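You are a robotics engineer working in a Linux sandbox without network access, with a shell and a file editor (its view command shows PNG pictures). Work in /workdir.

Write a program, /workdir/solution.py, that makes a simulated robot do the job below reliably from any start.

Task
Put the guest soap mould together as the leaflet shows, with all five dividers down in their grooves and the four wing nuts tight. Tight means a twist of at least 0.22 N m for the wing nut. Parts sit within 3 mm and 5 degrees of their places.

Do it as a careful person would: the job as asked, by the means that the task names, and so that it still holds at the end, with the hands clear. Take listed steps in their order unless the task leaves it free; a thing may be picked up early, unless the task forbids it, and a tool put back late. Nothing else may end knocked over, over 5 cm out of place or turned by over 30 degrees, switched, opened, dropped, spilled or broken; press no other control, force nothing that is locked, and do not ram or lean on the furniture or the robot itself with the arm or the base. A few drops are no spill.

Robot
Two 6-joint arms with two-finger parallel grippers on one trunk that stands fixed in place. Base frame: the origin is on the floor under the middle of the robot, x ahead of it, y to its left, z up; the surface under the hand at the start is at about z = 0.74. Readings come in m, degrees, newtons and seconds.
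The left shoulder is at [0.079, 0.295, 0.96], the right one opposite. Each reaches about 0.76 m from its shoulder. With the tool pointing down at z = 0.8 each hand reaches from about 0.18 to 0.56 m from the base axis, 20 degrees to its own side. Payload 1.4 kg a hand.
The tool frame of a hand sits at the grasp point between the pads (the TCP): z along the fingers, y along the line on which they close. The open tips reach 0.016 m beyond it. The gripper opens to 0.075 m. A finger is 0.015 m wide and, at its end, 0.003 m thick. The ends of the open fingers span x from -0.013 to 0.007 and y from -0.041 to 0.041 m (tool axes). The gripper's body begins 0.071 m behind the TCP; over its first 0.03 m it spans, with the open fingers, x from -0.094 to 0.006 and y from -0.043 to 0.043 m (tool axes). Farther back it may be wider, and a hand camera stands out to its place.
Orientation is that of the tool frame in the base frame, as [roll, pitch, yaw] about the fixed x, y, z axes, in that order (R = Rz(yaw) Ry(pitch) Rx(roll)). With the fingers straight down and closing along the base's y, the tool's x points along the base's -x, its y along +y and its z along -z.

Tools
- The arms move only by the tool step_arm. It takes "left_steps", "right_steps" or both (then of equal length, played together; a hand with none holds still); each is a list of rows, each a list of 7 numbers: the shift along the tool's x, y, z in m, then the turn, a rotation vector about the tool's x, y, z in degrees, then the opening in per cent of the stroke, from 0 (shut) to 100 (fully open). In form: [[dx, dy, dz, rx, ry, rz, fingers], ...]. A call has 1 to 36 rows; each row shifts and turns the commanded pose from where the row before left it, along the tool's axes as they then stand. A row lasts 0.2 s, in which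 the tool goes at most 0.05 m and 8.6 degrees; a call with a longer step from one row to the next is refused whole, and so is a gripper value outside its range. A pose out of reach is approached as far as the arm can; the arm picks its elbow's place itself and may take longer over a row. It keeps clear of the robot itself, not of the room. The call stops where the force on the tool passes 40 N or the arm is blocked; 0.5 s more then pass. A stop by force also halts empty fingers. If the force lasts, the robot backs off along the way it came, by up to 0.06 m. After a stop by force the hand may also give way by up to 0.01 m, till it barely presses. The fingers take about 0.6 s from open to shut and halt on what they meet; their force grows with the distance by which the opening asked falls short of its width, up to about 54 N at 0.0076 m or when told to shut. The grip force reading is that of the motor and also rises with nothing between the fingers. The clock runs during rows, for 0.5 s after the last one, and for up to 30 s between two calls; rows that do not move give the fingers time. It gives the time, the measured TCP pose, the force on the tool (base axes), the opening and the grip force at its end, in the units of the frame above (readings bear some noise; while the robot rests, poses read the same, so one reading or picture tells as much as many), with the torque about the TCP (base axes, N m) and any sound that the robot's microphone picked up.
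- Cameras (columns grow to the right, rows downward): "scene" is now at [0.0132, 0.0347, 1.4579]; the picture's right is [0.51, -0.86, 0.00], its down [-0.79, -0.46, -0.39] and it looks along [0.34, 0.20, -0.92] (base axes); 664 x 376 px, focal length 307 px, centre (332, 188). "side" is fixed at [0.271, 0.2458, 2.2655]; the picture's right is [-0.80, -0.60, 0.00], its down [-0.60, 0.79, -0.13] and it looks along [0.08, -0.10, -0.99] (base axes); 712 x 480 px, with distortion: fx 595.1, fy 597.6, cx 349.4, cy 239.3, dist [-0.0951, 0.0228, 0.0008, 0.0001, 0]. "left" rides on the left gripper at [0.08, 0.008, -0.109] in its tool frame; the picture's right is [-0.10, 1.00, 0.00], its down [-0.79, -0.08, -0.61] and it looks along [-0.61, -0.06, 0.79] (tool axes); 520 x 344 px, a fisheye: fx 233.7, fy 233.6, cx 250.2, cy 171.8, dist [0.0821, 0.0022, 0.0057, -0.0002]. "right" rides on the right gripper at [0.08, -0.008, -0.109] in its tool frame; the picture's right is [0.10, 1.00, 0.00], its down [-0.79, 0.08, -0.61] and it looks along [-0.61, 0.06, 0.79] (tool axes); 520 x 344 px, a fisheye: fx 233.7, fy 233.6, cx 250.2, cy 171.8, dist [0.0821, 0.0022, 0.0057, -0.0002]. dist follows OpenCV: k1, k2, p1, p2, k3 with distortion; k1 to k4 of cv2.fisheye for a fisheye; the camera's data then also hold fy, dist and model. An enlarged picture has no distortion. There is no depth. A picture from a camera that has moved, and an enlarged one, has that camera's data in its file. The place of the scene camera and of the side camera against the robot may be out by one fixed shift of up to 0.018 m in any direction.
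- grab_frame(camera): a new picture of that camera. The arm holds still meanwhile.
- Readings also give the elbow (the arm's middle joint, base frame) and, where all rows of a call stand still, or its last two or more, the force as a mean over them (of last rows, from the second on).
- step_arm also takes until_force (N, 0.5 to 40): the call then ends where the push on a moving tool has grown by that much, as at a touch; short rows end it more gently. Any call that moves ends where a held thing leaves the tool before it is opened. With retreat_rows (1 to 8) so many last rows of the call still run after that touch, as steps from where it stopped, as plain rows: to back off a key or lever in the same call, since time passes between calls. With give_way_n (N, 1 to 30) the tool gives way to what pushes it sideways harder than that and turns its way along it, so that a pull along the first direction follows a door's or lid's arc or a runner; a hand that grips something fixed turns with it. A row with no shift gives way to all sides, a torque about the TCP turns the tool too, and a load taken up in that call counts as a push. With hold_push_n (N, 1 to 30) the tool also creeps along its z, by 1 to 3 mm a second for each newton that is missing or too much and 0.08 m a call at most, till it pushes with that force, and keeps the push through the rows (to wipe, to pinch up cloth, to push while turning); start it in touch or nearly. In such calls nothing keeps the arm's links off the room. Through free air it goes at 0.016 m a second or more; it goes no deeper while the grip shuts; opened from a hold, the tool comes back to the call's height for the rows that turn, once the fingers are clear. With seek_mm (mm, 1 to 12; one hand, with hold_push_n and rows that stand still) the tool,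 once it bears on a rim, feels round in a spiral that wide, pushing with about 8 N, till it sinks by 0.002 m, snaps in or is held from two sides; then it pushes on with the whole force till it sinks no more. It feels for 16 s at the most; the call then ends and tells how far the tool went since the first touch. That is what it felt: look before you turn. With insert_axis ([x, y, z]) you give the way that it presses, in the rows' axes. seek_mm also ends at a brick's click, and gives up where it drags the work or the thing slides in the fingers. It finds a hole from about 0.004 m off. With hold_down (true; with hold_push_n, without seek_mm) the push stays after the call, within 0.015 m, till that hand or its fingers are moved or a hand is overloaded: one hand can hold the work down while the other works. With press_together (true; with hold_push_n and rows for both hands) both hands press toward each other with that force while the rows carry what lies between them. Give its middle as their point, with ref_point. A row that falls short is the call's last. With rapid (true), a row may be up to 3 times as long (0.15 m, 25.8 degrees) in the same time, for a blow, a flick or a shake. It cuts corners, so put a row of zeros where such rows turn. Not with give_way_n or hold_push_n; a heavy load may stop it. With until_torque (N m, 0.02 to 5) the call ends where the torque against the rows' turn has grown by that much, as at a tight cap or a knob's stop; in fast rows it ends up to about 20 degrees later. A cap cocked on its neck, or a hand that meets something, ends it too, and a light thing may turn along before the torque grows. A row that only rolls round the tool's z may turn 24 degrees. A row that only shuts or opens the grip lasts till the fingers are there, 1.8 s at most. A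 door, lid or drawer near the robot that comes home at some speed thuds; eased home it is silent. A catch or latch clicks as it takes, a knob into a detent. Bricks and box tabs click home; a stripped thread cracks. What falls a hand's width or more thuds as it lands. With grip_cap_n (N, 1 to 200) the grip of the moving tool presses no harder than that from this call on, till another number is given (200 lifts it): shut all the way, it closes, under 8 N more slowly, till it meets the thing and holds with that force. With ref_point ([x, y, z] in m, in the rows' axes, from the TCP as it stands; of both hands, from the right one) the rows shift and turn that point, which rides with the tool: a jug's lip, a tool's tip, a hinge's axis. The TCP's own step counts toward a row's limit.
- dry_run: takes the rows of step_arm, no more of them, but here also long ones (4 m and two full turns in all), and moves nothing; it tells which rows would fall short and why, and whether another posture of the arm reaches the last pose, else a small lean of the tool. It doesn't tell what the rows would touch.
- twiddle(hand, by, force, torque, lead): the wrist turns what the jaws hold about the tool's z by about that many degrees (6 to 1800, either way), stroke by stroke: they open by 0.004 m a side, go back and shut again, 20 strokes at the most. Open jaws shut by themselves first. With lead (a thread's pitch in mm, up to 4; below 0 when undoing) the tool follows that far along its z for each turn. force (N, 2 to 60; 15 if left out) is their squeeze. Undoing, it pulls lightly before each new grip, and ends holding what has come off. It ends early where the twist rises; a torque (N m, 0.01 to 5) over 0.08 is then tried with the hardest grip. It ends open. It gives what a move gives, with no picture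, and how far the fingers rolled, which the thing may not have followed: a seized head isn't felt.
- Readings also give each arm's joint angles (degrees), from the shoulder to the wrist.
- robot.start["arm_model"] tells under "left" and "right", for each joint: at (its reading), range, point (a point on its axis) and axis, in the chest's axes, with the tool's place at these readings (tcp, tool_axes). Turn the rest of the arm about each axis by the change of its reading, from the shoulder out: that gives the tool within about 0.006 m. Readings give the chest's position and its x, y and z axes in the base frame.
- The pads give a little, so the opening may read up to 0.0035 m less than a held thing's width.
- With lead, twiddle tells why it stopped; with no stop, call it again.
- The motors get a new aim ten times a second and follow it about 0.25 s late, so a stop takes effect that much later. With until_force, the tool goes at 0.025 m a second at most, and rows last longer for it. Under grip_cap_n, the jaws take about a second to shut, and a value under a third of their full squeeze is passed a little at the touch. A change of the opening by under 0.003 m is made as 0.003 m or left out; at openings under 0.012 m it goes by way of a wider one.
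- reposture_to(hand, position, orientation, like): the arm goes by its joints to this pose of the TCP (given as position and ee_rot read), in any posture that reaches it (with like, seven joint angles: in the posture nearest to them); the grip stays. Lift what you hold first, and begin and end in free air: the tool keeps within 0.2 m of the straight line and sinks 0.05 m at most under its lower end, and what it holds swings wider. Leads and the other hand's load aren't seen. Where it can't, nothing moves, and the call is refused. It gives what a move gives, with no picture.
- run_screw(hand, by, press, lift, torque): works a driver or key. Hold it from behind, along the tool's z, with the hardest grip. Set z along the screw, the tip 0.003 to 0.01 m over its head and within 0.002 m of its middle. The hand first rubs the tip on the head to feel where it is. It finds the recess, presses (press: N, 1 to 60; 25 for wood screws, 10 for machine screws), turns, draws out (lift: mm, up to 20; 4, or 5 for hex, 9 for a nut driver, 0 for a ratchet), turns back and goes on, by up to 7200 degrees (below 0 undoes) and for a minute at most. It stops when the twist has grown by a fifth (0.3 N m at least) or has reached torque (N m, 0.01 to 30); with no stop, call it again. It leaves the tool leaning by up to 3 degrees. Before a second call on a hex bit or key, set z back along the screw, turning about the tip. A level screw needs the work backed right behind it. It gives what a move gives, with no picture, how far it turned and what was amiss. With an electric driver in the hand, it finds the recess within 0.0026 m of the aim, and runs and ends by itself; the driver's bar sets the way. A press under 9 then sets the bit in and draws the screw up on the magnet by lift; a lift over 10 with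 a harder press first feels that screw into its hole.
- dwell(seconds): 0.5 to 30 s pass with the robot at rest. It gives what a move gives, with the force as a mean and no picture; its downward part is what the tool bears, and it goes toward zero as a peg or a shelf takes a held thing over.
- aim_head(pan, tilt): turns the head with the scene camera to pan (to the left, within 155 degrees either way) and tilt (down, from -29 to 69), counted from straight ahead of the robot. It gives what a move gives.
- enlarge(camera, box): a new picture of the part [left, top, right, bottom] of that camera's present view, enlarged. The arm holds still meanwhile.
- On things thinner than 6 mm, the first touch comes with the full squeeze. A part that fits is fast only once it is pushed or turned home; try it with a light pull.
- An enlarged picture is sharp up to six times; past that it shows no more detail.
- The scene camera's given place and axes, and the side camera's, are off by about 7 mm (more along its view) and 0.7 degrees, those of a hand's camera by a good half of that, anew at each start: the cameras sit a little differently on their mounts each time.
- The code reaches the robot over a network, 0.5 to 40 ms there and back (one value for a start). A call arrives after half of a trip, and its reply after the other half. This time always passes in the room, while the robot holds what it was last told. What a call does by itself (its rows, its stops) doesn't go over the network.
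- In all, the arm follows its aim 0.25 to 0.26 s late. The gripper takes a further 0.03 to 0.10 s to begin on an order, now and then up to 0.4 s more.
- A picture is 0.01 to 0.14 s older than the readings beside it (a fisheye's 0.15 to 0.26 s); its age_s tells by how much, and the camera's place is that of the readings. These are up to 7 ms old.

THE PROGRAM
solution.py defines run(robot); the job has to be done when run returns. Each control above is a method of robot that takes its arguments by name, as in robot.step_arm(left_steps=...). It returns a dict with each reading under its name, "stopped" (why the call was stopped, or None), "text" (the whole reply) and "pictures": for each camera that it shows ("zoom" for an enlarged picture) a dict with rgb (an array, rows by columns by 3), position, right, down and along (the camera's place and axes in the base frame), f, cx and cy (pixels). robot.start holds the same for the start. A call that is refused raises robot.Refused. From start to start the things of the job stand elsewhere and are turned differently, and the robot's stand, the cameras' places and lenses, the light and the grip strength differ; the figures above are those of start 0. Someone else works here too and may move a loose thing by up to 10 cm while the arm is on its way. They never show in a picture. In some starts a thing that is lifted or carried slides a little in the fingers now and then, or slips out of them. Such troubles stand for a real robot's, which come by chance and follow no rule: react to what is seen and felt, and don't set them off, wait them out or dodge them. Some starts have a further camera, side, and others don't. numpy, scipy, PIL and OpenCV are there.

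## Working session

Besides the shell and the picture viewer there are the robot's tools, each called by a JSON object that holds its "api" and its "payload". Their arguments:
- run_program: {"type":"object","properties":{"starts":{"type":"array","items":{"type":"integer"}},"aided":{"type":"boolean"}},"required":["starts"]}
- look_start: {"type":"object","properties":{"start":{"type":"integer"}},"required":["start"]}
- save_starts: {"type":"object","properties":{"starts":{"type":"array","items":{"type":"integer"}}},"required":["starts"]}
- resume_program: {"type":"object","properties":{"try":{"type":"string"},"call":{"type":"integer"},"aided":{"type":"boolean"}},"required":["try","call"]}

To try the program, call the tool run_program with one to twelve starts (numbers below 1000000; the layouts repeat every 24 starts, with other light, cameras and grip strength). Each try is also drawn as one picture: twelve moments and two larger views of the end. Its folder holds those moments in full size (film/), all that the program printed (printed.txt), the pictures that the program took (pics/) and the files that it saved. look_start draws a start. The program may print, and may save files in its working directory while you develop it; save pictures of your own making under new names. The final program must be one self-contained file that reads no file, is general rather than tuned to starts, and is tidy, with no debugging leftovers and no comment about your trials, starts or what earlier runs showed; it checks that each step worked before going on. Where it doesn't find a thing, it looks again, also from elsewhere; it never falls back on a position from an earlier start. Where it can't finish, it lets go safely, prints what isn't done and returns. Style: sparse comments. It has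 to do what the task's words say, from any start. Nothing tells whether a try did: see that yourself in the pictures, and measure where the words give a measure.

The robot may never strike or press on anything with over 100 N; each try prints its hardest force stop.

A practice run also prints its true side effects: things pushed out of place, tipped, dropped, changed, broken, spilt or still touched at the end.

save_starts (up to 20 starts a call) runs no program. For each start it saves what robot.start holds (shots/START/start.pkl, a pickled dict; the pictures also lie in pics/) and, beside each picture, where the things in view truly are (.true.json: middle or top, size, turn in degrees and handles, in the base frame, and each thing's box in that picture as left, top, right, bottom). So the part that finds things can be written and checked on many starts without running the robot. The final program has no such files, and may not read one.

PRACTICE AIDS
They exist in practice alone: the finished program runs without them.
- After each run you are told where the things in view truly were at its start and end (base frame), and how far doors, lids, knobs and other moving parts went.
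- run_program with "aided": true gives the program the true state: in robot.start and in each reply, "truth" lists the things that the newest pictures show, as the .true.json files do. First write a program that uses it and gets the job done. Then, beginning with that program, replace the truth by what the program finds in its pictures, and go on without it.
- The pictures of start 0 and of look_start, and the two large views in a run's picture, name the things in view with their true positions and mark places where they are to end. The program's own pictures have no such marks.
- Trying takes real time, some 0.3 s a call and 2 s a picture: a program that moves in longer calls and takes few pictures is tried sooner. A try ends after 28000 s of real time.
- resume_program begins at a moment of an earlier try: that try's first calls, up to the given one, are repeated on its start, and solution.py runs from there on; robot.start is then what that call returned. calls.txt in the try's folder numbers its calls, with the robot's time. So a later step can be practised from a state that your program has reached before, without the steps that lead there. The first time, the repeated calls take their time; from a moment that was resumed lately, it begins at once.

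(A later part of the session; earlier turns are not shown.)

```bash
cd /workdir && cat src/e_arm.py src/f_world.py
```

```text
# ---------------------------------------------------------------- arms

FRICTION = np.array([0.28, 0.76, 0.55, 0.45, 0.42, 0.44]) * DEG
SWAY = FRICTION * (1, 1, -1, -1, 1, 1)
PLAY = np.array([0.17, 0.03, 0.03, 0.03, 0.08, 0.06]) * DEG
FOLDED = np.array([180, 180, 145, 180, 180, 180]) * DEG
DRIFT = sigmas(4, 4, 4, 1, 1, 1)
DOWN = np.diag([-1.0, 1.0, -1.0, 1.0])


def line(start, end, step):
    gap = untwist(inv(start) @ end)
    n = int(max(np.linalg.norm(gap[:3]) / step, np.linalg.norm(gap[3:]) / (5 * DEG))) + 1
    return [blend(start, end, (i + 1) / n) for i in range(n)]


class Calibration:
    """A Kalman filter for the gap between the tool's reading and its true pose; its last six states are local."""

    SIGMAS = np.r_[np.array([0.7, 1, 1.5, 2, 1.5, 3.5, 0.1, 0.4, 0.8, 0.8]) * DEG, [0.006] * 6, 0.5 * PLAY[0],
                   sigmas(15, 15, 2, 0.15, 0.15, 0.8), sigmas(1, 1, 1, 0.5, 0.5, 0.5), sigmas(0.8, 0.8, 0.8, 0.2, 0.2, 0.2)]

    def __init__(self, chain):
        self.chain = chain
        self.state = np.zeros(len(self.SIGMAS))
        self.state[6:10] = np.array([0.04, 0.1, 0.7, 1.0]) * DEG
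        self.state[16] = PLAY[0]
        self.cov = np.diag(self.SIGMAS ** 2)

    def features(self, q, slack):
        T, P, A = self.chain.frames(q)
        J = np.vstack([np.cross(A, T[:3, 3] - P).T, A.T])
        masses = np.array([(P[1] + P[2]) / 2, (P[2] + P[3]) / 2, P[4], apply(T, (-0.03, 0, -0.09))])
        weights = np.outer([12, 9, 8, 7], -UP)
        load = [A[i] @ np.cross(masses - P[i], weights)[min(i - 1, 3):].sum(0) for i in range(1, 5)]
        base = np.eye(6)
        base[:3, 3:] = np.cross(np.eye(3), T[:3, 3] - P[0]).T
        world = np.hstack([J, J[:, 1:5] * load, J * (q - (0, 0.5, 1, 1.5, 0, 0)), J @ (slack / PLAY[0])[:, None], base])
        turned = np.kron(np.eye(2), T[:3, :3].T)
        return np.hstack([turned @ world, np.eye(6), turned])

    def gap(self, q, slack=np.zeros(6)):
        return self.features(q, slack) @ self.state

    def doubt(self, q, slack):
        H = self.features(q, slack)
        return H @ self.cov @ H.T

    def travel(self, distance):
        keep = np.ones(len(self.state))
        keep[-6:] = 0.96 * np.exp(-distance / 0.12)
        self.state *= keep
        self.cov = self.cov * np.outer(keep, keep) + np.diag((1 - keep ** 2) * self.SIGMAS ** 2)

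    def learn(self, q, slack, change, doubt):
        H = self.features(q, slack)
        before = H @ self.cov @ H.T
        gain = self.cov @ H.T @ np.linalg.inv(before)
        self.state += gain @ change
        self.cov -= gain @ (before - doubt) @ gain.T


class Arm:
    def __init__(self, robot, hand):
        self.robot, self.hand = robot, hand
        self.chain = Chain(robot.start, hand)
        self.calibration = Calibration(self.chain)
        self.aim = reading_pose(robot.start, hand)
        self.q = self.chain.angles(self.aim)
        self.slack = np.zeros(6)
        self.opening = STROKE
        self.tool = Node(self.aim)
        self.camera = Node(inv(self.aim) @ Picture(robot.start["pictures"][hand]).given, parent=self.tool)
        self.fingers = [Node(np.eye(4), FINGERS[side], self.tool) for side in (-1, 1)]
        self.bodies = self.fingers + [Node(np.eye(4), PALM, self.tool)]
        self.held, self.grasped = None, 0.0
        self.still = True
        self.note(robot.start, [])

    def note(self, reply, path):
        """Takes in a reply, and follows the play in the gears along the path that led to it."""
        q = self.chain.angles(reading_pose(reply, self.hand))
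        motor, link = self.q, self.q + self.slack
        for aim in path:
            motor = np.clip(motor, aim - FRICTION, aim + FRICTION)
            link = np.clip(link, motor - PLAY, motor + PLAY)
        self.slack = np.clip(link - q, -PLAY, PLAY)
        self.calibration.travel(np.linalg.norm((q - self.q) * (0.4, 0.4, 0.3, 0.2, 0.2, 0.1)))
        self.q, self.reply = q, reply
        self.width = reply[self.hand + "_gripper_width"]
        self.force = np.array(reply.get(self.hand + "_mean force", reply[self.hand + "_force"]))
        self.torque = np.array(reply[self.hand + "_torque"])
        self.tool.T = self.true_pose(q, self.slack)
        for side, node in zip((-1, 1), self.fingers):
            node.T = shift(y=side * (self.width + (1.0 * MM if self.held else 0)) / 2)

    def resume(self):
        """Makes the commanded pose the measured one."""
        self.aim = self.chain.pose(self.q)
        position, orientation, like = (list(self.reply[f"{self.hand}_{key}"]) for key in ("position", "ee_rot", "joint angles"))
        with suppress(self.robot.Refused):
            self.note(self.robot.reposture_to(hand=self.hand, position=position, orientation=orientation, like=like), [])

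    def true_pose(self, q, slack=np.zeros(6)):
        return self.chain.pose(q) @ twist(self.calibration.gap(q, slack))

    def angles_for(self, T):
        q = self.chain.angles(T)
        for _ in range(2):
            q = self.chain.angles(T @ inv(twist(self.calibration.gap(q))))
        return q

    def effort(self, T):
        """A cost for any number of poses: small well inside the arm's range, infinite outside it."""
        T = T.copy()
        T[..., :3, 3] -= self.calibration.state[17:20]
        q, spare = self.chain.solve(T)
        q = q - self.calibration.state[:6]
        room = np.minimum(q - self.chain.limits[:, 0], np.minimum(self.chain.limits[:, 1], FOLDED) - q).min(-1)
        cost = 1.5 * np.clip(1 - spare / 0.035, 0, 1) ** 2 + np.clip(1 - room / (16 * DEG), 0, 1) ** 2
        return np.where((spare > 0.004) & (room > 4 * DEG), cost, np.inf)

    def strides(self, q, goal, pace):
        step = untwist(inv(self.chain.pose(q)) @ self.chain.pose(goal))
        return max(np.linalg.norm(step[:3]) / (0.045 * pace), np.linalg.norm(step[3:]) / (8 * DEG * max(pace, 1)))

    def rows(self, path):
        rows = []
        for q in path:
            T = self.chain.pose(q)
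            step = untwist(inv(self.aim) @ T)
            rows.append([*map(float, step[:3]), *map(float, step[3:] / DEG), float(100 * self.opening / STROKE)])
            self.aim = T
        return rows

    def run(self, path, **options):
        return play({self: path}, **options)

    def wait(self, rows=2, **options):
        return self.run([self.chain.angles(self.aim)] * rows, **options)

    def jaws(self, opening):
        self.opening = opening
        return self.wait(3)

    def track(self, poses):
        """Joint aims that lead the joints' friction along these true poses."""
        path = np.array([self.q] + [self.angles_for(T) for T in poses])
        lead = np.zeros(6)
        aims = []
        for before, q in zip(path, path[1:]):
            lead = np.clip(lead + 4 * (q - before), -FRICTION, FRICTION)
            aims.append(q + lead)
        return aims

    def along(self, first, step, middle, last):
        """Goes straight to the first pose in short steps, through the middle ones, and straight on to the last."""
        return self.run(self.track(line(self.tool.T, first[0], step) + middle + line(middle[-1], last[0], step)))

    def glide(self, T, step=0.012, **options):
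        return self.run(self.track(line(self.tool.T, T, step)), **options)

    def error(self, T):
        return untwist(inv(T) @ self.tool.T)

    def trim(self, T, gain):
        """In free air, part of what the tool misses its goal by is put down to a drift of the command."""
        self.aim = self.aim @ twist(np.clip(self.error(T), -DRIFT, DRIFT) * np.repeat((gain, gain / 2.5), 3))

    def shake(self, T, size=2.2):
        """Sways the joints about the goal, less and less, which frees them of their friction."""
        goal = self.angles_for(T)
        return self.run([goal + SWAY * a * (-1) ** k for k, a in enumerate(np.linspace(size, 0.8, 8))] + [goal] * 2)

    def settle(self, T, within, tries=3):
        for _ in range(tries):
            if np.all(np.abs(self.error(T)) < within):
                return True
            self.shake(T)
            self.trim(T, 0.5)
        return np.all(np.abs(self.error(T)) < within)


def play(paths, **options):
    """Runs joint paths of equal length, one for each arm given; tells whether a torque limit ended them."""
    arms, pace = list(paths), 3 if options.get("rapid") else 1
    last = [arm.chain.angles(arm.aim) for arm in arms]
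    fine = []
    for goals in zip(*paths.values()):
        n = 1
        while True:
            knots = [np.linspace(q, goal, n + 1) for q, goal in zip(last, goals)]
            if all(arm.strides(a, b, pace) <= 1 for arm, k in zip(arms, knots) for a, b in zip(k, k[1:])):
                break
            n += 1 + n // 4
        fine += list(zip(*[k[1:] for k in knots]))
        last = goals
    for i in range(0, len(fine), 36):
        parts = list(zip(*fine[i:i + 36]))
        reply = arms[0].robot.step_arm(**{arm.hand + "_steps": arm.rows(p) for arm, p in zip(arms, parts)}, **options)
        for arm, p in zip(arms, parts):
            arm.note(reply, [] if reply["stopped"] else p)
            arm.still = len(p) > 1 and np.abs(p[-1] - p[-2]).max() < 1e-6
            if reply["stopped"]:
                arm.aim = arm.chain.pose(arm.q)
        why = reply["stopped"] or ""
        for arm in arms:
            if arm.held and ("left the tool" in why or arm.width < 0.4 * arm.grasped):
                part, arm.held = arm.held, None
                part.attach(None)
                raise Lost(f"the {part.shape.name} slipped out")
            if np.any(np.abs(untwist(inv(arm.aim) @ arm.chain.pose(arm.q))) > sigmas(45, 45, 45, 15, 15, 35)):
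                arm.resume()
                raise Trouble(f"the {arm.hand} arm does not follow")
        if "torque grew" in why:
            return True
        if why:
            raise Trouble(why)
    return False


# ---------------------------------------------------------------- looking

STANDING = sigmas(1.0, 1.0, 0.1, 0.1, 0.1, 0.5)
RACKED = sigmas(1.5, 1.0, 0.2, 1.0, 0.2, 0.7)
FITTED = sigmas(0.5, 0.5, 0.2, 0.4, 0.1, 0.3)
GRIPPED = sigmas(1.0, 0.3, 1.0, 0.4, 0.7, 0.5)
DISTURBED = sigmas(4, 4, 0.1, 0.1, 0.1, 3)
WALLS, DIVIDERS = ("long", "short"), ("yellow", "blue")


def level(node, sigma):
    """The covariance, in the node's own axes, of sigmas given in the table's axes."""
    A = np.kron(np.eye(2), node.world[:3, :3].T)
    return A @ np.diag(sigma ** 2) @ A.T


class Part(Node):
    def __init__(self, kind, T, parent=None):
        super().__init__(T, SHAPES[kind], parent)
        self.kind, self.slot, self.done = kind, None, False
        self.nominal = None if parent is None else T

    def belief(self):
        """How far the part may have strayed since it was last seen, and from where."""
        if self.parent is None:
            return level(self, STANDING)
        if not isinstance(self.parent, Part):
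            return GRIPPED
        return RACKED if self.slot is None else FITTED, blend(self.nominal, self.T, 0.75)

    @property
    def middle(self):
        return apply(self.world, UP * self.shape.size[2] / 2)


class Eyes:
    def __init__(self, robot, arms):
        self.robot, self.arms = robot, arms
        self.hues = {}
        self.parts = []

    def of(self, kind):
        return [part for part in self.parts if part.kind == kind]

    def picture(self, camera, box=None):
        if box is None:
            picture = Picture(self.robot.grab_frame(camera=camera)["pictures"][camera], self.hues.get(camera))
            self.hues.setdefault(camera, picture.hue)
            return picture
        return Picture(self.robot.enlarge(camera=camera, box=[int(v) for v in box])["pictures"]["zoom"], self.hues.get(camera))

    def view(self, arm, details=(), half=50):
        """The hand camera's picture, with enlarged ones round the given points."""
        if not arm.still:
            arm.wait()
        pictures = [self.picture(arm.hand)]
        for X in details:
            uv = np.clip(pictures[0].project(apply(inv(arm.camera.world), X)), half, pictures[0].size - half)
            pictures.append(self.picture(arm.hand, np.r_[uv - half, uv + half]))
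        return View(arm.camera, pictures, [body for a in self.arms for body in a.bodies])

    def in_sight(self, view):
        near = []
        for part in self.parts:
            X = apply(inv(view.camera.world) @ part.world, part.shape.rows[::7, :3])
            limit = 0.2 if part.kind == "nut" else 0.36
            if np.sum(view.pictures[0].inside(view.pictures[0].project(X)) & (np.linalg.norm(X, axis=1) < limit)) > 3:
                near.append(part)
        return near

    def calibrate_mount(self, arm):
        """Finds where the camera sits, from the open fingertips."""
        view = self.view(arm, [apply(f.world, UP * 0.008) for f in arm.fingers], 45)
        view.hiding = []
        given, best = arm.camera.T, (0, arm.camera.T)
        for depth in (0, -0.008, 0.008):
            arm.camera.T = given @ shift(z=depth)
            fit = Fit([view], arm.fingers, {arm.camera: (sigmas(4, 4, 8, 0.05, 0.05, 0.3), given)}, reaches=(5, 3, 2, 1, 0.5))
            best = max(best, (min(fit.support(f)[0] for f in arm.fingers), arm.camera.T), key=lambda b: b[0])
        arm.camera.T = best[1]
        return best[0] > 0.55

    def fit(self, arm, view, unsure=None, reaches=(4, 2, 1, 0.5)):
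        """Fits the hand and the parts in sight to a view, and learns from it where the arm truly is."""
        parts = self.in_sight(view)
        expected = arm.tool.T.copy()
        loose = {arm.tool: (arm.calibration.doubt(arm.q, arm.slack), expected)}
        for part in parts + [p.parent for p in parts if isinstance(p.parent, Part)]:
            loose[part] = (unsure or {}).get(part, part.belief())
        if np.sqrt(np.trace(loose[arm.tool][0][3:, 3:])) > 2 * DEG:
            swing_onto(view, parts, arm.tool)
            Fit([view], parts, {arm.tool: loose[arm.tool]}, self.parts, (12, 8, 5, 3))
        fit = Fit([view], parts, loose, self.parts, reaches)
        arm.calibration.learn(arm.q, arm.slack, untwist(inv(expected) @ arm.tool.T), fit.doubt(arm.tool))
        return fit
```

```bash
cd /workdir && cat src/g_survey.py
```

```text
# ---------------------------------------------------------------- the view from the head

CELL = 2 * MM
CORNER = np.array([-0.1, -0.6])
CELLS = CORNER + CELL * np.moveaxis(np.mgrid[:560, :750], 0, -1)
COUNTS = dict(base=1, long=2, short=2, yellow=2, blue=3, bar=2, nut=4)
SLIDING = sigmas(4, 4, 0.01, 0.01, 0.01, 3)


def lookup(image, X):
    index = ((X[..., :2] - CORNER) / CELL + 0.5).astype(int)
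    return image[np.clip(index[..., 0], 0, image.shape[0] - 1), np.clip(index[..., 1], 0, image.shape[1] - 1)]


def fill(image, uv, value):
    cv2.fillConvexPoly(image, cv2.convexHull((np.clip(uv, -9999, 9999) * 16).astype(np.int32)), value, shift=4)


def paint(image, X, value):
    fill(image, (X[:, 1::-1] - CORNER[::-1]) / CELL, value)


def disc(radius):
    n = int(round(radius / CELL))
    return (np.hypot(*np.mgrid[-n:n + 1, -n:n + 1]) <= n + 0.45).astype(np.uint8)


def depth_inside(mask):
    return cv2.distanceTransform(mask.astype(np.uint8), cv2.DIST_L2, 5) * CELL


def rectangles(field, length, width, most=6):
    """Flat poses at which a rectangle of this size best matches the field, with their scores."""
    every = 1 + int(width / 0.04)
    seeds = CELLS[::every, ::every][field[::every, ::every] > 0.4]
    seeds = seeds[::1 + len(seeds) // 6000]
    if not len(seeds):
        return []
    xs, out = np.linspace(-0.47, 0.47, 12) * length, 3 * MM + every * CELL
    inner = [(x, y * max(width / 2 - CELL * every, 0)) for x in xs for y in (-1, 1)]
    sides = [(x, y * (width / 2 + out)) for x in xs for y in (-1, 1)]
    ends = [(x * (length / 2 + out), y * width) for x in (-1, 1) for y in (-0.3, 0, 0.3)]
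    points = np.array(inner + sides + ends)
    weights = np.r_[[1 / 24] * 24, [-0.6 / 24] * 24, [-0.4 / 6] * 6]
    yaws = np.arange(0, 180, 3 if width > 8 * MM else 1.5) * DEG
    scores = np.array([lookup(field, seeds[:, None] + points @ rot(yaw * UP)[:2, :2].T) @ weights for yaw in yaws])
    yaws, scores = yaws[scores.argmax(0)], scores.max(0)
    found = []
    while len(found) < most and scores.max() > 0.3:
        k = scores.argmax()
        T = flat(*seeds[k], yaws[k])
        found.append((T, scores[k]))
        local = np.abs((seeds - seeds[k]) @ T[:2, :2])
        scores[(local[:, 0] < 0.6 * length) & (local[:, 1] < width / 2 + out)] = 0
    return found


class Survey:
    """Finds the parts, the table top and what else stands on it."""

    def __init__(self, eyes):
        self.eyes, self.parts = eyes, eyes.parts
        self.mount, self.head = np.eye(4), None

    def look(self, pan, tilt):
        if self.head != (pan, tilt):
            self.eyes.robot.aim_head(pan=pan, tilt=tilt)
            self.head = pan, tilt
        whole = self.eyes.picture("scene")
        w, h = whole.size // 3
        canvas = np.zeros((3 * whole.size[1], 3 * whole.size[0], 3), np.float32)
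        focal, centre = 3 * whole.focal, 3 * whole.centre + 1
        for box in [(i * w, j * h, i * w + w + 1, j * h + h + 1) for j in range(3) for i in range(3)]:
            tile = self.eyes.robot.enlarge(camera="scene", box=[int(v) for v in box])["pictures"]["zoom"]
            k = focal[0] / tile["f"]
            M = np.c_[k * np.eye(2), centre - k * (np.array([tile["cx"], tile["cy"]]) - 0.5)]
            cv2.warpAffine(tile["rgb"].astype(np.float32), M, canvas.shape[1::-1], canvas, cv2.INTER_LINEAR, cv2.BORDER_TRANSPARENT)
        self.picture = Picture(dict(tile, rgb=canvas, f=focal[0], cx=centre[0] + 0.5, cy=centre[1] + 0.5), whole.hue)
        self.camera = Node(whole.given @ self.mount)
        self.view = View(self.camera, [self.picture], [body for arm in self.eyes.arms for body in arm.bodies])

    def pixels(self, X):
        return self.picture.project(apply(inv(self.camera.T), X))

    def from_above(self, image, z):
        uv = self.pixels(np.dstack([CELLS, np.full(CELLS.shape[:2], TABLE + z)])).astype(np.float32)
        return cv2.remap(image, uv[..., 0], uv[..., 1], cv2.INTER_LINEAR)

    def colours(self, z):
        return self.picture.classify(self.from_above(self.picture.rgb, z))

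    def footprints(self, colour, low, high):
        """Where an upright column of this colour could stand, apart from the parts already found."""
        colours = [YELLOW, WOOD] if colour == YELLOW else [colour]
        field = np.min([self.colours(z)[..., colours].sum(-1) for z in np.linspace(low, high, 2 + int((high - low) / 0.014))], 0)
        for part in self.parts:
            if part.shape.colour in colours:
                paint(field, apply(part.world, part.shape.hull.corners), 0.0)
        return field * self.table

    def find_table(self):
        green = cv2.morphologyEx((self.colours(0)[..., GREEN] > 0.6).astype(np.uint8), cv2.MORPH_OPEN, disc(5 * MM))
        count, labels, stats, _ = cv2.connectedComponentsWithStats(cv2.dilate(green, disc(14 * MM)))
        if count < 2:
            raise Trouble("the table is not in view")
        spots = CELLS[(labels == 1 + stats[1:, cv2.CC_STAT_AREA].argmax()) & (green > 0)]
        self.table, lower_rim = np.zeros_like(green), np.zeros_like(green)
        paint(self.table, spots, 1)
        paint(lower_rim, spots + 0.035 * (spots - self.camera.T[:2, 3]), 1)
        self.table &= lower_rim

    def match(self, part, reaches=(5, 3, 2, 1)):
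        """Fits a part that lies on the table, and tells how well its outline agrees with the picture."""
        start = part.T
        Fit([self.view], [part], {part: level(part, SLIDING)}, self.parts, reaches)
        found = part.T
        support = Fit([self.view], [part], {part: (level(part, SLIDING + sigmas(0, 0, 12, 0.5, 0.5, 0)), start)}, self.parts, (4, 2, 1)).support(part)[0]
        part.T = found
        return support

    def find(self, kind):
        shape = SHAPES[kind]
        length, width, height = shape.size
        field = self.footprints(shape.colour, height - 0.003 if kind == "base" else 0.004, height - 0.003)
        found = []
        for T, score in rectangles(field, length, width):
            part = Part(kind, T)
            support = self.match(part)
            if kind in WALLS and groove_side(self.view, part, self.parts) < 0:
                part.T = part.T @ turn(z=np.pi)
            if support > 0.35:
                found.append((score + support, part))
        missing = COUNTS[kind] - len(self.eyes.of(kind))
        self.parts += [part for _, part in sorted(found, key=lambda f: -f[0])[:missing]]

    def unexplained(self, z):
        """The cells that show neither the table nor a known part."""
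        known = np.zeros(self.picture.rgb.shape[:2], np.uint8)
        for part in self.parts:
            for solid in part.shape.solids:
                fill(known, self.pixels(apply(part.world, solid.corners)), 1)
        known = self.from_above(cv2.dilate(known, np.ones((7, 7), np.uint8)), z)
        return (self.colours(z)[..., GREEN] < 0.35) & (known == 0) & (self.table > 0)

    def find_nuts(self):
        odd = self.unexplained(6 * MM).astype(np.uint8)
        count, labels, stats, _ = cv2.connectedComponentsWithStats(cv2.dilate(odd, disc(2 * MM)))
        found = []
        for i in range(1, count):
            spots = CELLS[(labels == i) & (odd > 0)] if max(stats[i, 2:4]) * CELL < 0.055 else []
            if len(spots) > 12:
                nut = Part("nut", flat(*spots.mean(0), 0))
                score = search(self.view, nut, self.parts, [turn(z=a * DEG) for a in range(0, 180, 10)], grid(0.009, 0.009, 0, MM), MM)
                if score > 0.24:
                    found.append((score + min(len(spots), 50) / 200, nut))
        self.parts += [nut for _, nut in sorted(found, key=lambda f: -f[0])[:COUNTS["nut"] - len(self.eyes.of("nut"))]]

    def find_rack(self):
        """Any one divider suggests places for the full rack; the best of them is fitted with all five."""
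        kinds = ["yellow"] * 2 + ["blue"] * 3
        ys = RACK_PITCH * np.arange(2, -3, -1)
        fields = {kind: self.footprints(SHAPES[kind].colour, 0.024, 0.053) for kind in DIVIDERS}
        guesses = np.array([T @ turn(z=flip) @ shift(x, -y) for kind, field in fields.items()
                            for T, _ in rectangles(field, *SHAPES[kind].size[:2], 3) for flip in (0, np.pi)
                            for y in ys for x in np.arange(-25, 26) * CELL])
        if not len(guesses):
            return
        rows = [(cv2.dilate(fields[kind], disc(CELL)), SHAPES[kind].size[0] / 2, y) for kind, y in zip(kinds, ys)]
        rows += [(self.colours(0.019)[..., BROWN], 0.035, y - RACK_PITCH / 2) for y in ys[:4]]
        score = 0
        for field, half, y in rows:
            xs = np.r_[np.linspace(-1, 1, 16) * (half - 0.002), np.outer((-1, 1), half + np.array([4, 8, 12]) * MM).ravel()]
            X = guesses[:, None, :3, 3] + np.c_[xs, 0 * xs + y, 0 * xs] @ guesses[:, :3, :3].swapaxes(1, 2)
            score = score + lookup(field, X) @ np.r_[[1 / 16] * 16, [-0.1] * 6]
        if score.max() > 2.5:
            rack = Part("rack", guesses[score.argmax()])
            group = [rack] + [Part(kind, shift(0, y, RACK_FLOOR), rack) for kind, y in zip(kinds, ys)]
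            Fit([self.view], group, {rack: SLIDING}, self.parts, (5, 3, 2, 1))
            self.parts += group

    def align(self):
        """The parts' known sizes and the flat table tell the camera's height and tilt."""
        parts = [p for p in self.parts if p.kind != "nut"]
        loose = {p: level(p, SLIDING * (0.3 if p.parent else 3)) for p in parts}
        loose[self.camera] = level(self.camera, sigmas(0.01, 0.01, 12, 0.8, 0.8, 0.01)), self.picture.given
        Fit([self.view], parts, loose, reaches=(4, 3, 2, 1, 1))

    def find_clutter(self):
        """Heights of everything else: pink card lies flat, small things are low, large ones may stand up steeply."""
        odd = cv2.morphologyEx(self.unexplained(0).astype(np.uint8), cv2.MORPH_OPEN, disc(3 * MM))
        odd = cv2.morphologyEx(odd, cv2.MORPH_CLOSE, disc(8 * MM))
        colours = self.colours(0)
        count, labels, stats, _ = cv2.connectedComponentsWithStats(odd)
        height = np.where(depth_inside(1 - self.table) > 0.04, 0.05, 0.0)
        for i in range(1, count):
            blob = labels == i
            if stats[i, cv2.CC_STAT_AREA] * CELL ** 2 < 0.008:
                height[blob] = 0.035
            else:
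                pink = cv2.blur(colours[..., OTHER], (15, 15)) > 0.5
                height[blob] = np.where(pink, 0.008, 0.02 + 3 * depth_inside(blob & ~pink | (self.table == 0)))[blob]
        x, y = np.moveaxis(CELLS, -1, 0)
        height[(x < 0.167) & (np.abs(y) < 0.44)] = 0.115
        height[np.hypot(x, y) < 0.06] = 0.7
        for arm in self.eyes.arms:
            height[np.linalg.norm(CELLS - arm.chain.root[:2], axis=-1) < 0.085] = 0.35
        self.clutter = (TABLE + np.minimum(height, 0.7)).astype(np.float32)

    def review(self):
        """Lines the camera up with the known parts, follows the base and the rack, and forgets what lies loose."""
        parts = [p for p in self.parts if p.kind != "nut" and (p.parent is None or isinstance(p.parent, Part))]
        Fit([self.view], parts, {self.camera: level(self.camera, sigmas(3, 3, 3, 0.5, 0.5, 0.5))}, self.parts, (6, 4, 2, 1))
        self.parts[:] = [p for p in self.parts if p.parent is not None or p.kind in ("base", "rack")]
        for root in [p for p in self.parts if p.parent is None]:
            group = [root] + [p for p in self.parts if p.parent is root]
            support = Fit([self.view], group, {root: SLIDING}, self.parts, (4, 2, 1)).support(*group)[0]
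            if support < 0.55:
                before = root.T
                search(self.view, root, self.parts, turns_about((0, 0, 0), UP, range(-40, 41, 2)), grid(0.12, 0.12, 0, 3 * MM), 3 * MM)
                if Fit([self.view], group, {root: SLIDING}, self.parts, (4, 2, 1)).support(*group)[0] < support + 0.1:
                    root.T = before
            log("  review", root.kind, support)

    def missing(self):
        return [kind for kind, count in COUNTS.items() if len(self.eyes.of(kind)) < count]

    def run(self, pan=15, tilt=58):
        self.look(pan, tilt)
        first = not self.parts
        if not first:
            self.review()
        self.find_table()
        for kind in self.missing():
            if kind not in ("nut", *DIVIDERS):
                self.find(kind)
        if not self.eyes.of("rack"):
            self.find_rack()
        if first and self.parts:
            self.align()
            self.find_table()
        self.mount = inv(self.picture.given) @ self.camera.T
        self.find_nuts()
        self.find_clutter()
```

```bash
cd /workdir && cat src/h_plan.py
```

```text
# ---------------------------------------------------------------- planning

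def lattice(solid, spacing=9 * MM):
    """Points on the faces of a solid with eight corners."""
    X = solid.corners.reshape(2, 2, 2, 3)
    for _ in range(3):
        X = np.moveaxis(np.linspace(X[0], X[1], 2 + int(np.linalg.norm(X[1] - X[0], axis=-1).max() / spacing)), 0, 2)
    X[1:-1, 1:-1, 1:-1] = np.nan
    return X[np.isfinite(X[..., 0])]


@lru_cache(None)
def hand_skin(opening):
    lens = unit(lattice(box(-1, 1, -1, 1, -1, 1), 0.45)) * 0.022 + (0.08, 0, -0.109)
    points = [lens + (0, y, 0) for y in (-0.008, 0.008)] + [lattice(box(-0.094, 0.006, -0.045, 0.045, -0.069, -0.068))]
    points += [lattice(box(-0.09, 0.03, -0.045, 0.045, -0.2, -0.11), 0.03)]
    points += [lattice(solid) + (0, side * opening / 2, 0) for side in (-1, 1) for solid in FINGERS[side].solids[:3]]
    points = np.vstack(points)
    return points[np.unique((points / 0.005).round(), axis=0, return_index=True)[1]]


def spread(T, points):
    return points @ T[..., :3, :3].swapaxes(-1, -2) + T[..., None, :3, 3]


class Ground:
    """The height of everything that the hand must keep clear of."""

    def __init__(self, clutter, parts):
        height = np.full(clutter.shape, TABLE, np.float32)
        for X in sorted((apply(p.world, s.corners) for p in parts for s in p.shape.solids), key=lambda X: X[:, 2].max()):
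            paint(height, X, X[:, 2].max())
        self.heights = {0: np.maximum(height, clutter)}

    def gap(self, T, points, margin):
        if margin not in self.heights:
            self.heights[margin] = cv2.dilate(self.heights[0], disc(margin))
        X = spread(T, points)
        return (X[..., 2] - lookup(self.heights[margin], X)).min(-1)

    def crowding(self, T, points):
        return np.where(self.gap(T, points, 2 * MM) < 0, np.inf, sum(0.6 * (self.gap(T, points, m * MM) < 0) for m in (6, 12)))


def grips(thickness, opening, alongs, heights, leans, yaws=(0, 180)):
    return [(thickness, opening, along, max(height, 1.6 + 5 * np.sin(-lean * DEG)), lean, yaw)
            for along, height, lean, yaw in product(alongs, heights, leans, yaws) if height == max(heights) or -30 < lean < 10]


def both_ways(*offsets):
    return sorted({k * x for x in offsets for k in (1, -1)})


def tipped(tip):
    return turn(z=tip[2]) @ turn(x=tip[0])


class Grasps:
    """Tool poses in a part's frame: the fingertips at `along` toward the camera's side and at `height`, leaning by `lean`.

    Where the hand cannot be set square, the closing jaws tip or swivel the part by one of `tips`.
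    """

    def __init__(self, rows, tips=(), swivels=(), tall=0, fussy=1.0):
        self.poses = np.array([turn(z=yaw * DEG) @ shift(-along * MM, 0, height * MM) @ DOWN @ turn(y=lean * DEG) @ shift(z=-TIP)
                               for _, _, along, height, lean, yaw in rows])
        thickness, opening, self.along, height, self.lean, _ = np.array(rows).T
        self.thickness, self.openings, self.tall = thickness * MM, opening * MM, tall * MM
        self.tips = np.array([(a, 0, b) for a in both_ways(0, *tips) for b in both_ways(0, *swivels)]) * DEG
        self.costs = fussy * (((self.along - 8) / 45) ** 2 + ((self.lean + 8) / 25) ** 2 + (height - height.min()) / 18)

    def opening(self, which, tip=(0, 0, 0)):
        return np.round(self.openings[which] + 1.8 * self.tall * np.sin(abs(tip[0])), 3)


LEANS = (15, 0, -10, -18, -26, -34, -42)
STEEP = (0, -12, -20, -28, -36, -42, -48)
GRASPS = dict(long=Grasps(grips(18, 30, both_ways(0, 18, 35, 55, 72), (12, 20), LEANS), (10, 20), tall=42),
              short=Grasps(grips(12, 24, both_ways(0, 12, 32, 46), (13, 22), LEANS), (10, 20, 28, 34), tall=42),
              yellow=Grasps(grips(3.2, 15, both_ways(14, 26, 58, 70), (24, 33), LEANS)),
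              blue=Grasps(grips(3.2, 15, both_ways(0, 7, 36, 44, 52), (28, 34), LEANS)),
              bar=Grasps(grips(30, 42, both_ways(0, 10, 38, 52), [3], LEANS)),
              nut=Grasps(grips(14.6, 33, [0], [0], STEEP) + grips(3.4, 22, [12.5], [9], STEEP) + grips(34, 48, [-1], [6], (0, -15), (90, 270))
                         + grips(34, 48, [-5], [6], (-28, -38, -46), (90, 270)), (10, 20), (18, 34), 18),
              stud=Grasps(grips(6, 24, [0], [0], (0, -15, -28, -38), range(0, 360, 20)), fussy=0.3))

STUDS = [np.array([x, y, STUD_TOP]) for x in (-STUD_X, STUD_X) for y in (-STUD_Y, STUD_Y)]
SLOTS = dict(long=[flat(0, -STUD_Y, 0, PLATE), flat(0, STUD_Y, np.pi, PLATE)],
             short=[flat(k * END_X, 0, k * np.pi / 2, PLATE) for k in (-1, 1)],
             yellow=[flat(0, k * CELL_Y, 0, PLATE) for k in (-1, 1)],
             blue=[flat(k * CELL_X, 0, np.pi / 2, PLATE) for k in (0, -1, 1)],
             bar=[flat(k * STUD_X, 0, np.pi / 2, PLATE + WALL_H) for k in (-1, 1)],
             nut=[flat(x, y, 0, PLATE + WALL_H + BAR_H) for x, y, _ in STUDS])
ENTRY = dict(long=STUD_TOP - PLATE, short=WALL_H, yellow=WALL_H, blue=SHAPES["yellow"].size[2],
             bar=STUD_TOP - PLATE - WALL_H, nut=STUD_TOP - PLATE - WALL_H - BAR_H)
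RELAY = 3.0


def approaches(kind):
    """For each way round that a part may sit in its slot, the poses that the arm must manage with it."""
    above = shift(z=ENTRY[kind] + 0.012)
    if kind == "nut":
        return np.array([[above @ turn(z=a * DEG)] + [turn(z=(a - b) * DEG) for b in range(0, 181, 45)] for a in range(0, 180, 12)])
    return np.array([[turn(z=a), above @ turn(z=a)] for a in ((0,) if kind in WALLS else (0, np.pi))])


def flats(x, y, yaw):
    T = np.tile(np.eye(4), np.shape(x) + (1, 1))
    T[..., 0, 0] = T[..., 1, 1] = np.cos(yaw)
    T[..., 1, 0], T[..., 0, 1] = np.sin(yaw), -np.sin(yaw)
    T[..., 0, 3], T[..., 1, 3], T[..., 2, 3] = x, y, TABLE
    return T


def outline(kind):
    corners = np.c_[rectangle(*SHAPES[kind].size[:2]), [0.001] * 4]
    return np.vstack([np.linspace(p, q, 1 + int(np.linalg.norm(q - p) / 0.012), False) for p, q in zip(corners, np.roll(corners, -1, 0))])


class Move:
    """One arm takes a part with a grasp, tipped if need be, and sets it down at a pose."""

    def __init__(self, cost, part, arm, grasp, tip, goal, slot=None):
        self.cost, self.part, self.arm, self.grasp, self.tip, self.goal, self.slot = cost, part, arm, grasp, tip, goal, slot
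        self.origin, self.tries = part.world, 0


class Planner:
    def __init__(self, arms, survey):
        self.arms, self.survey, self.parts = arms, survey, survey.parts
        self.failures = {kind: np.zeros((2, len(grasps.costs))) for kind, grasps in GRASPS.items()}

    def ground(self, *without, also=()):
        return Ground(self.survey.clutter, [p for p in self.parts if p not in without] + list(also))

    def discourage(self, move):
        """Makes grasps like that of a move that failed a little dearer."""
        grasps = GRASPS[move.part.kind]
        alike = (grasps.along == grasps.along[move.grasp]) * 0.3 + (grasps.lean == grasps.lean[move.grasp]) * 0.3
        self.failures[move.part.kind][self.arms.index(move.arm)] += 0.2 + alike

    def stances(self, kind, poses, ground=None, tip=(0, 0, 0), which=slice(None), dip=0.0):
        """Costs by arm, case and grasp of holding a part at all the poses of a case."""
        T = poses[..., None, :, :, :] @ GRASPS[kind].poses[which, None]
        costs = np.array([arm.effort(T).max(-1) for arm in self.arms])
        if dip:
            costs = np.maximum(costs, [arm.effort(T[..., -1, :, :] @ shift(z=0.02) @ turn(y=dip)) for arm in self.arms])
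        if ground:
            openings = GRASPS[kind].opening(which, tip)
            for opening in set(openings):
                ok = np.isfinite(costs).any(0) & (openings == opening)
                costs[:, ok] += ground.crowding(T[ok][:, slice(None) if kind == "nut" else slice(1)], hand_skin(opening)).max(-1)
        return costs

    def picks(self, part, ground):
        """Costs by arm and grasp of taking the part from where it is, and by how much it must be tipped."""
        grasps, costs = GRASPS[part.kind], []
        for tip in grasps.tips:
            T = part.world @ tipped(tip)
            extra = abs(tip[0]) / (8 * DEG) + tip.any() + np.where(grasps.thickness < 5 * MM, abs(tip[2]) / (30 * DEG), np.inf if tip[2] else 0)
            costs.append(self.stances(part.kind, np.array([T, shift(z=0.025) @ T]), ground, tip) + extra)
        return np.min(costs, 0) + 0.3 * grasps.costs + self.failures[part.kind], grasps.tips[np.argmin(costs, 0)]

    def fittings(self, kind, slots, ground=None):
        """Costs by arm, slot, way round and grasp of putting a part into slots."""
        grasps = GRASPS[kind]
        which = np.flatnonzero((grasps.lean > -35) & ((grasps.along == 0) | (kind != "nut")))
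        poses = slots[..., None, None, :, :] @ approaches(kind)
        costs = np.full((2,) + poses.shape[:-3] + grasps.costs.shape, np.inf)
        costs[..., which] = self.stances(kind, poses, ground, which=which, dip=7 * DEG * (kind in ("short", *DIVIDERS))) + grasps.costs[which]
        return costs

    def options(self, kind, picks, fittings):
        """The cost of each slot for a part, directly or by way of the table."""
        direct = (picks.reshape((2,) + (1,) * (fittings.ndim - 2) + (-1,)) + fittings).min((0, -1, -2))
        return direct if kind in DIVIDERS else np.minimum(direct, picks.min() + fittings.min((0, -1, -2)) + RELAY)

    def next_move(self, parts, slots):
        """Shares the slots (a dict of poses) out among the parts, and plans the move that comes first."""
        kind, names = parts[0].kind, list(slots)
        picks = [self.picks(part, self.ground(part)) for part in parts]
        fittings = self.fittings(kind, np.array([slots[name] for name in names]), self.ground())
        table = np.minimum([self.options(kind, costs, fittings) for costs, _ in picks], 99)
        for i, j in sorted(zip(*linear_sum_assignment(table)), key=lambda pair: table[pair]):
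            total = picks[i][0][:, None] + fittings[:, j]
            a, way, g = np.unravel_index(total.argmin(), total.shape)
            direct = Move(total.min(), parts[i], self.arms[a], g, picks[i][1][a, g], slots[names[j]] @ approaches(kind)[way, int(kind == "nut")], names[j])
            moves = [direct] if direct.cost <= table[i, j] + 1e-6 or kind in DIVIDERS else [direct, self.relay(parts[i], fittings[:, j].min(1))]
            best = min(moves, key=lambda move: move.cost)
            if not np.isfinite(best.cost) and kind not in DIVIDERS and np.isfinite(fittings[:, j].min()) and picks[i][0].min() > 1.5:
                best = self.relay(parts[i])
            if np.isfinite(best.cost):
                return best
        raise Stuck(f"no way to bring a {parts[0].shape.name} to its place")

    def retightening(self, nut):
        fittings = self.fittings("nut", nut.parent.world @ SLOTS["nut"][nut.slot], self.ground(nut))
        a, way, g = np.unravel_index(fittings.argmin(), fittings.shape)
        if not np.isfinite(fittings.min()):
            raise Stuck("a wing nut on its stud is out of reach")
        return Move(fittings.min(), nut, self.arms[a], g, None, nut.parent.world @ SLOTS["nut"][nut.slot] @ approaches("nut")[way, 1], nut.slot)

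    def relay(self, part, onward=None, keep_out=None, coming=(), begun=None):
        """Plans a move to a free spot from which the part can be taken with a grasp that is cheap in `onward`."""
        kind, ground = part.kind, self.ground(part, also=coming)
        picks, tips = self.picks(part, self.ground(part))
        if begun:
            picks = np.full_like(picks, np.inf)
            picks[self.arms.index(begun.arm), begun.grasp] = 0
        if onward is None:
            onward = np.tile(2 * GRASPS[kind].costs, (2, 1))
        inland = depth_inside(self.survey.table)
        x, y, yaw = np.meshgrid(np.arange(0.2, 0.6, 0.015), np.arange(-0.45, 0.65, 0.015), np.arange(0, 360, 15 + 15 * (kind == "nut")) * DEG)
        spots = flats(*(v[lookup(inland, np.stack([x, y], -1)) > 0.03] for v in (x, y, yaw)))
        rim = outline(kind)
        spots = spots[ground.gap(spots, rim[::5], 0.014) > 0]
        spots = spots[(ground.gap(spots, rim, 0.014) > 0) & (lookup(inland, spread(spots, rim)).min(-1) > 0.012)]
        if keep_out is not None:
            spots = spots[~lookup(keep_out, spread(spots, rim)).any(-1)]
        extra = 2 * np.linalg.norm(spots[:, :2, 3] - part.middle[:2], axis=1) + RELAY + 0.7 * (ground.gap(spots, rim, 0.028) < 0)
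        extra += 20 * np.maximum(0.06 - lookup(inland, spots[:, :3, 3]), 0)
        legs = [(costs, np.unique(np.argsort(costs, 1)[:, :14])) for costs in (picks, onward + 0.3 * GRASPS[kind].costs)]

        def judge(spots, ground):
            cases = np.stack([spots, shift(z=0.03) @ spots], 1) if ground else spots[:, None]
            return [self.stances(kind, cases, ground, which=which) + costs[:, None, which] for costs, which in legs]

        order = np.argsort(extra)
        order = np.r_[order[:3000], order[3000::1 + len(order) // 3000]]
        batches = np.array_split(order, 1 + len(order) // 1000)
        bound = extra[order] + np.concatenate([sum(leg.min((0, 2)) for leg in judge(spots[batch], None)) for batch in batches])
        order, bound = order[np.argsort(bound)], np.sort(bound)
        best = Move(np.inf, part, None, 0, None, None)
        for i in range(0, min(len(order), 1500), 60):
            if not bound[i] < best.cost - 1:
                break
            batch = order[i:i + 60]
            there, back = judge(spots[batch], ground)
            total = extra[batch] + there.min((0, 2)) + back.min((0, 2))
            k = total.argmin()
            a, g = np.unravel_index(there[:, k].argmin(), there[:, k].shape)
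            if total[k] < best.cost:
                best = Move(total[k], part, self.arms[a], legs[0][1][g], tips[a, legs[0][1][g]], spots[batch[k]])
        return best

    def convenience(self, places, todo, ground=None):
        """What the rest of the job would cost with the base at each of these places."""
        if len(places) > 60:
            return np.concatenate([self.convenience(places[i:i + 60], todo, ground) for i in range(0, len(places), 60)])
        total = np.zeros(len(places))
        for kind, (picks, slots) in sorted(todo.items(), key=lambda item: item[0] != "nut"):
            ok = np.isfinite(total)
            fittings = self.fittings(kind, places[ok, None] @ np.array([SLOTS[kind][i] for i in slots]), ground)
            if kind in ("nut", "bar") or not picks:
                total[ok] += fittings.min((0, -1, -2)).sum(-1)
            else:
                table = np.array([self.options(kind, costs, fittings) for costs in picks])
                total[ok] += (table.min(0).sum(-1) + table.min(-1).sum(0)) / 2 * (1.5 if kind in DIVIDERS else 1)
        return total

    def corridor(self, base, place):
        mask = np.zeros(self.survey.table.shape, np.uint8)
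        paint(mask, np.vstack([apply(T, base.shape.solids[0].corners) for T in (base.world, place)]), 1)
        return cv2.dilate(mask, disc(0.016 if np.any(place != base.world) else CELL)) > 0

    def in_the_way(self, corridor, parts):
        return [p for p in parts if lookup(corridor, apply(p.world, p.shape.rows[::3, :3])).any()]

    def choose_place(self, base, loose, slots):
        """The best place for the base, which may be where it stands."""
        todo = {kind: ([c for c in (self.picks(p, self.ground(*loose))[0] for p in loose if p.kind == kind) if np.isfinite(c.min())], free)
                for kind, free in slots.items() if free}
        mobile = [p for p in self.parts if p is base or p.parent is base or (p in loose and p.parent is None)]
        fixed = self.ground(*mobile)
        inland, rim = depth_inside(self.survey.table), outline("base")
        (x, y), yaw = base.world[:2, 3], yaw_of(base.world)
        steps = np.meshgrid(np.arange(-0.3, 0.065, 0.01), np.arange(-0.16, 0.17, 0.02), np.arange(-20, 21, 10) * DEG)
        dx, dy, dyaw = (v.ravel() for v in steps)
        places = flats(x + dx, y + dy, yaw + dyaw)
        ok = lookup(inland, spread(places, rim)).min(-1) > 0.012
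        for t in (0.35, 0.7, 1):
            ok &= fixed.gap(flats(x + t * dx, y + t * dy, yaw + t * dyaw), rim, 0.02 if t == 1 else 0.01) > 0
        places, moving = places[ok], (2 + 8 * np.hypot(dx, 2 * dy) + np.abs(dyaw) / (15 * DEG))[ok]
        order = np.argsort(moving + self.convenience(places, {"nut": ([], slots["nut"] or [0])}))[:300]
        order = order[np.argsort(moving[order] + self.convenience(places[order], todo))[:100]]
        for i in order:
            moving[i] += sum(1.5 if p.kind in WALLS else 0.8 for p in self.in_the_way(self.corridor(base, places[i]), loose))
        best = (np.inf, base.world)
        for cost, place in [(0, base.world)] + [(moving[i], places[i]) for i in order]:
            if cost + self.convenience(place[None], todo)[0] < best[0] - 0.3:
                later = dict(todo)
                for kind in set(DIVIDERS) & set(todo):
                    later[kind] = [self.picks(p, self.ground(*mobile, *loose, also=[Node(place, MOULD)]))[0] for p in loose if p.kind == kind], slots[kind]
                best = min(best, (cost + self.convenience(place[None], later, fixed)[0], place), key=lambda b: b[0])
        return best[1]

    def clearing(self, base, place, loose):
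        """A move that clears the base's way, or fetches a part that the mould would box in."""
        corridor = self.corridor(base, place)
        keep_out = cv2.dilate(corridor.astype(np.uint8), disc(0.014)) > 0
        for part in loose:
            mould = [Node(place, base.shape if part.kind == "long" else MOULD)]
            if part.parent is None:
                now, later = (self.picks(part, ground)[0].min() for ground in (self.ground(part), self.ground(part, base, also=mould)))
                if later > now + RELAY or self.in_the_way(corridor, [part]):
                    move = self.relay(part, self.fittings(part.kind, place @ np.array(SLOTS[part.kind])).min((1, 2)), keep_out, mould)
                    if np.isfinite(move.cost):
                        return move
        return None

    def next_drag(self, base, place):
        """A few pulls at studs are thought through, with the base pivoting like a trailer; the first is returned."""
        ground, blocked = self.ground(base), self.ground(base, *[p for p in self.parts if p.parent is base])
        inland, rim = depth_inside(self.survey.table), outline("base")
        studs = np.array(STUDS) - (0, 0, 0.018)
        margin = 0.006 if blocked.gap(base.world, rim, 0.008) > 0 else 0.0

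        def remaining(T):
            return np.linalg.norm(apply(T, studs) - apply(place, studs), axis=1).mean()

        beam, best = [(0.0, base.world, None)], (remaining(base.world) - 0.006, None)
        for _ in range(4):
            grown = []
            for spent, T, first in beam:
                for stud in studs:
                    start, way = apply(T, stud), apply(place, stud) - apply(T, stud)
                    for angle, length in product((0, 0.45, -0.45), {min(v, 1.1 * np.linalg.norm(way)) for v in (0.025, 0.05, 0.09)}):
                        pull = rot(angle * UP) @ unit(way) * length
                        if unit(pull) @ unit((start - T[:3, 3]) * (1, 1, 0)) < -0.1:
                            continue
                        path = dragged(T, stud, pull)
                        if blocked.gap(path, rim, margin).min() < 0 or lookup(inland, spread(path, rim)).min() < 0.004:
                            continue
                        ends = np.array([pose(p=start), pose(p=start + pull), pose(p=start + 0.03 * UP)])
                        costs = self.stances("stud", ends, None if first else ground) + GRASPS["stud"].costs
                        a, g = np.unravel_index(costs.argmin(), costs.shape)
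                        if np.isfinite(costs.min()):
                            grown.append((spent + 0.005 + 0.002 * costs.min(), path[-1], first or (self.arms[a], stud, g, pull)))
            beam = sorted(grown, key=lambda b: b[0] + remaining(b[1]))[:10]
            if beam and beam[0][0] + remaining(beam[0][1]) < best[0]:
                best = beam[0][0] + remaining(beam[0][1]), beam[0][2]
        return best[1]


def dragged(T, stud, pull, gyration=0.14, steps=5):
    """The poses of the base while a stud is pulled along a straight line."""
    centre, yaw, path = T[:2, 3].copy(), yaw_of(T), []
    for _ in range(steps):
        lever = np.cross(UP, rot(yaw * UP) @ stud)[:2]
        force = np.linalg.solve(np.eye(2) + np.outer(lever, lever) / gyration ** 2, pull[:2] / steps)
        centre, yaw = centre + force, yaw + lever @ force / gyration ** 2
        path.append((*centre, yaw))
    return flats(*np.transpose(path))
```

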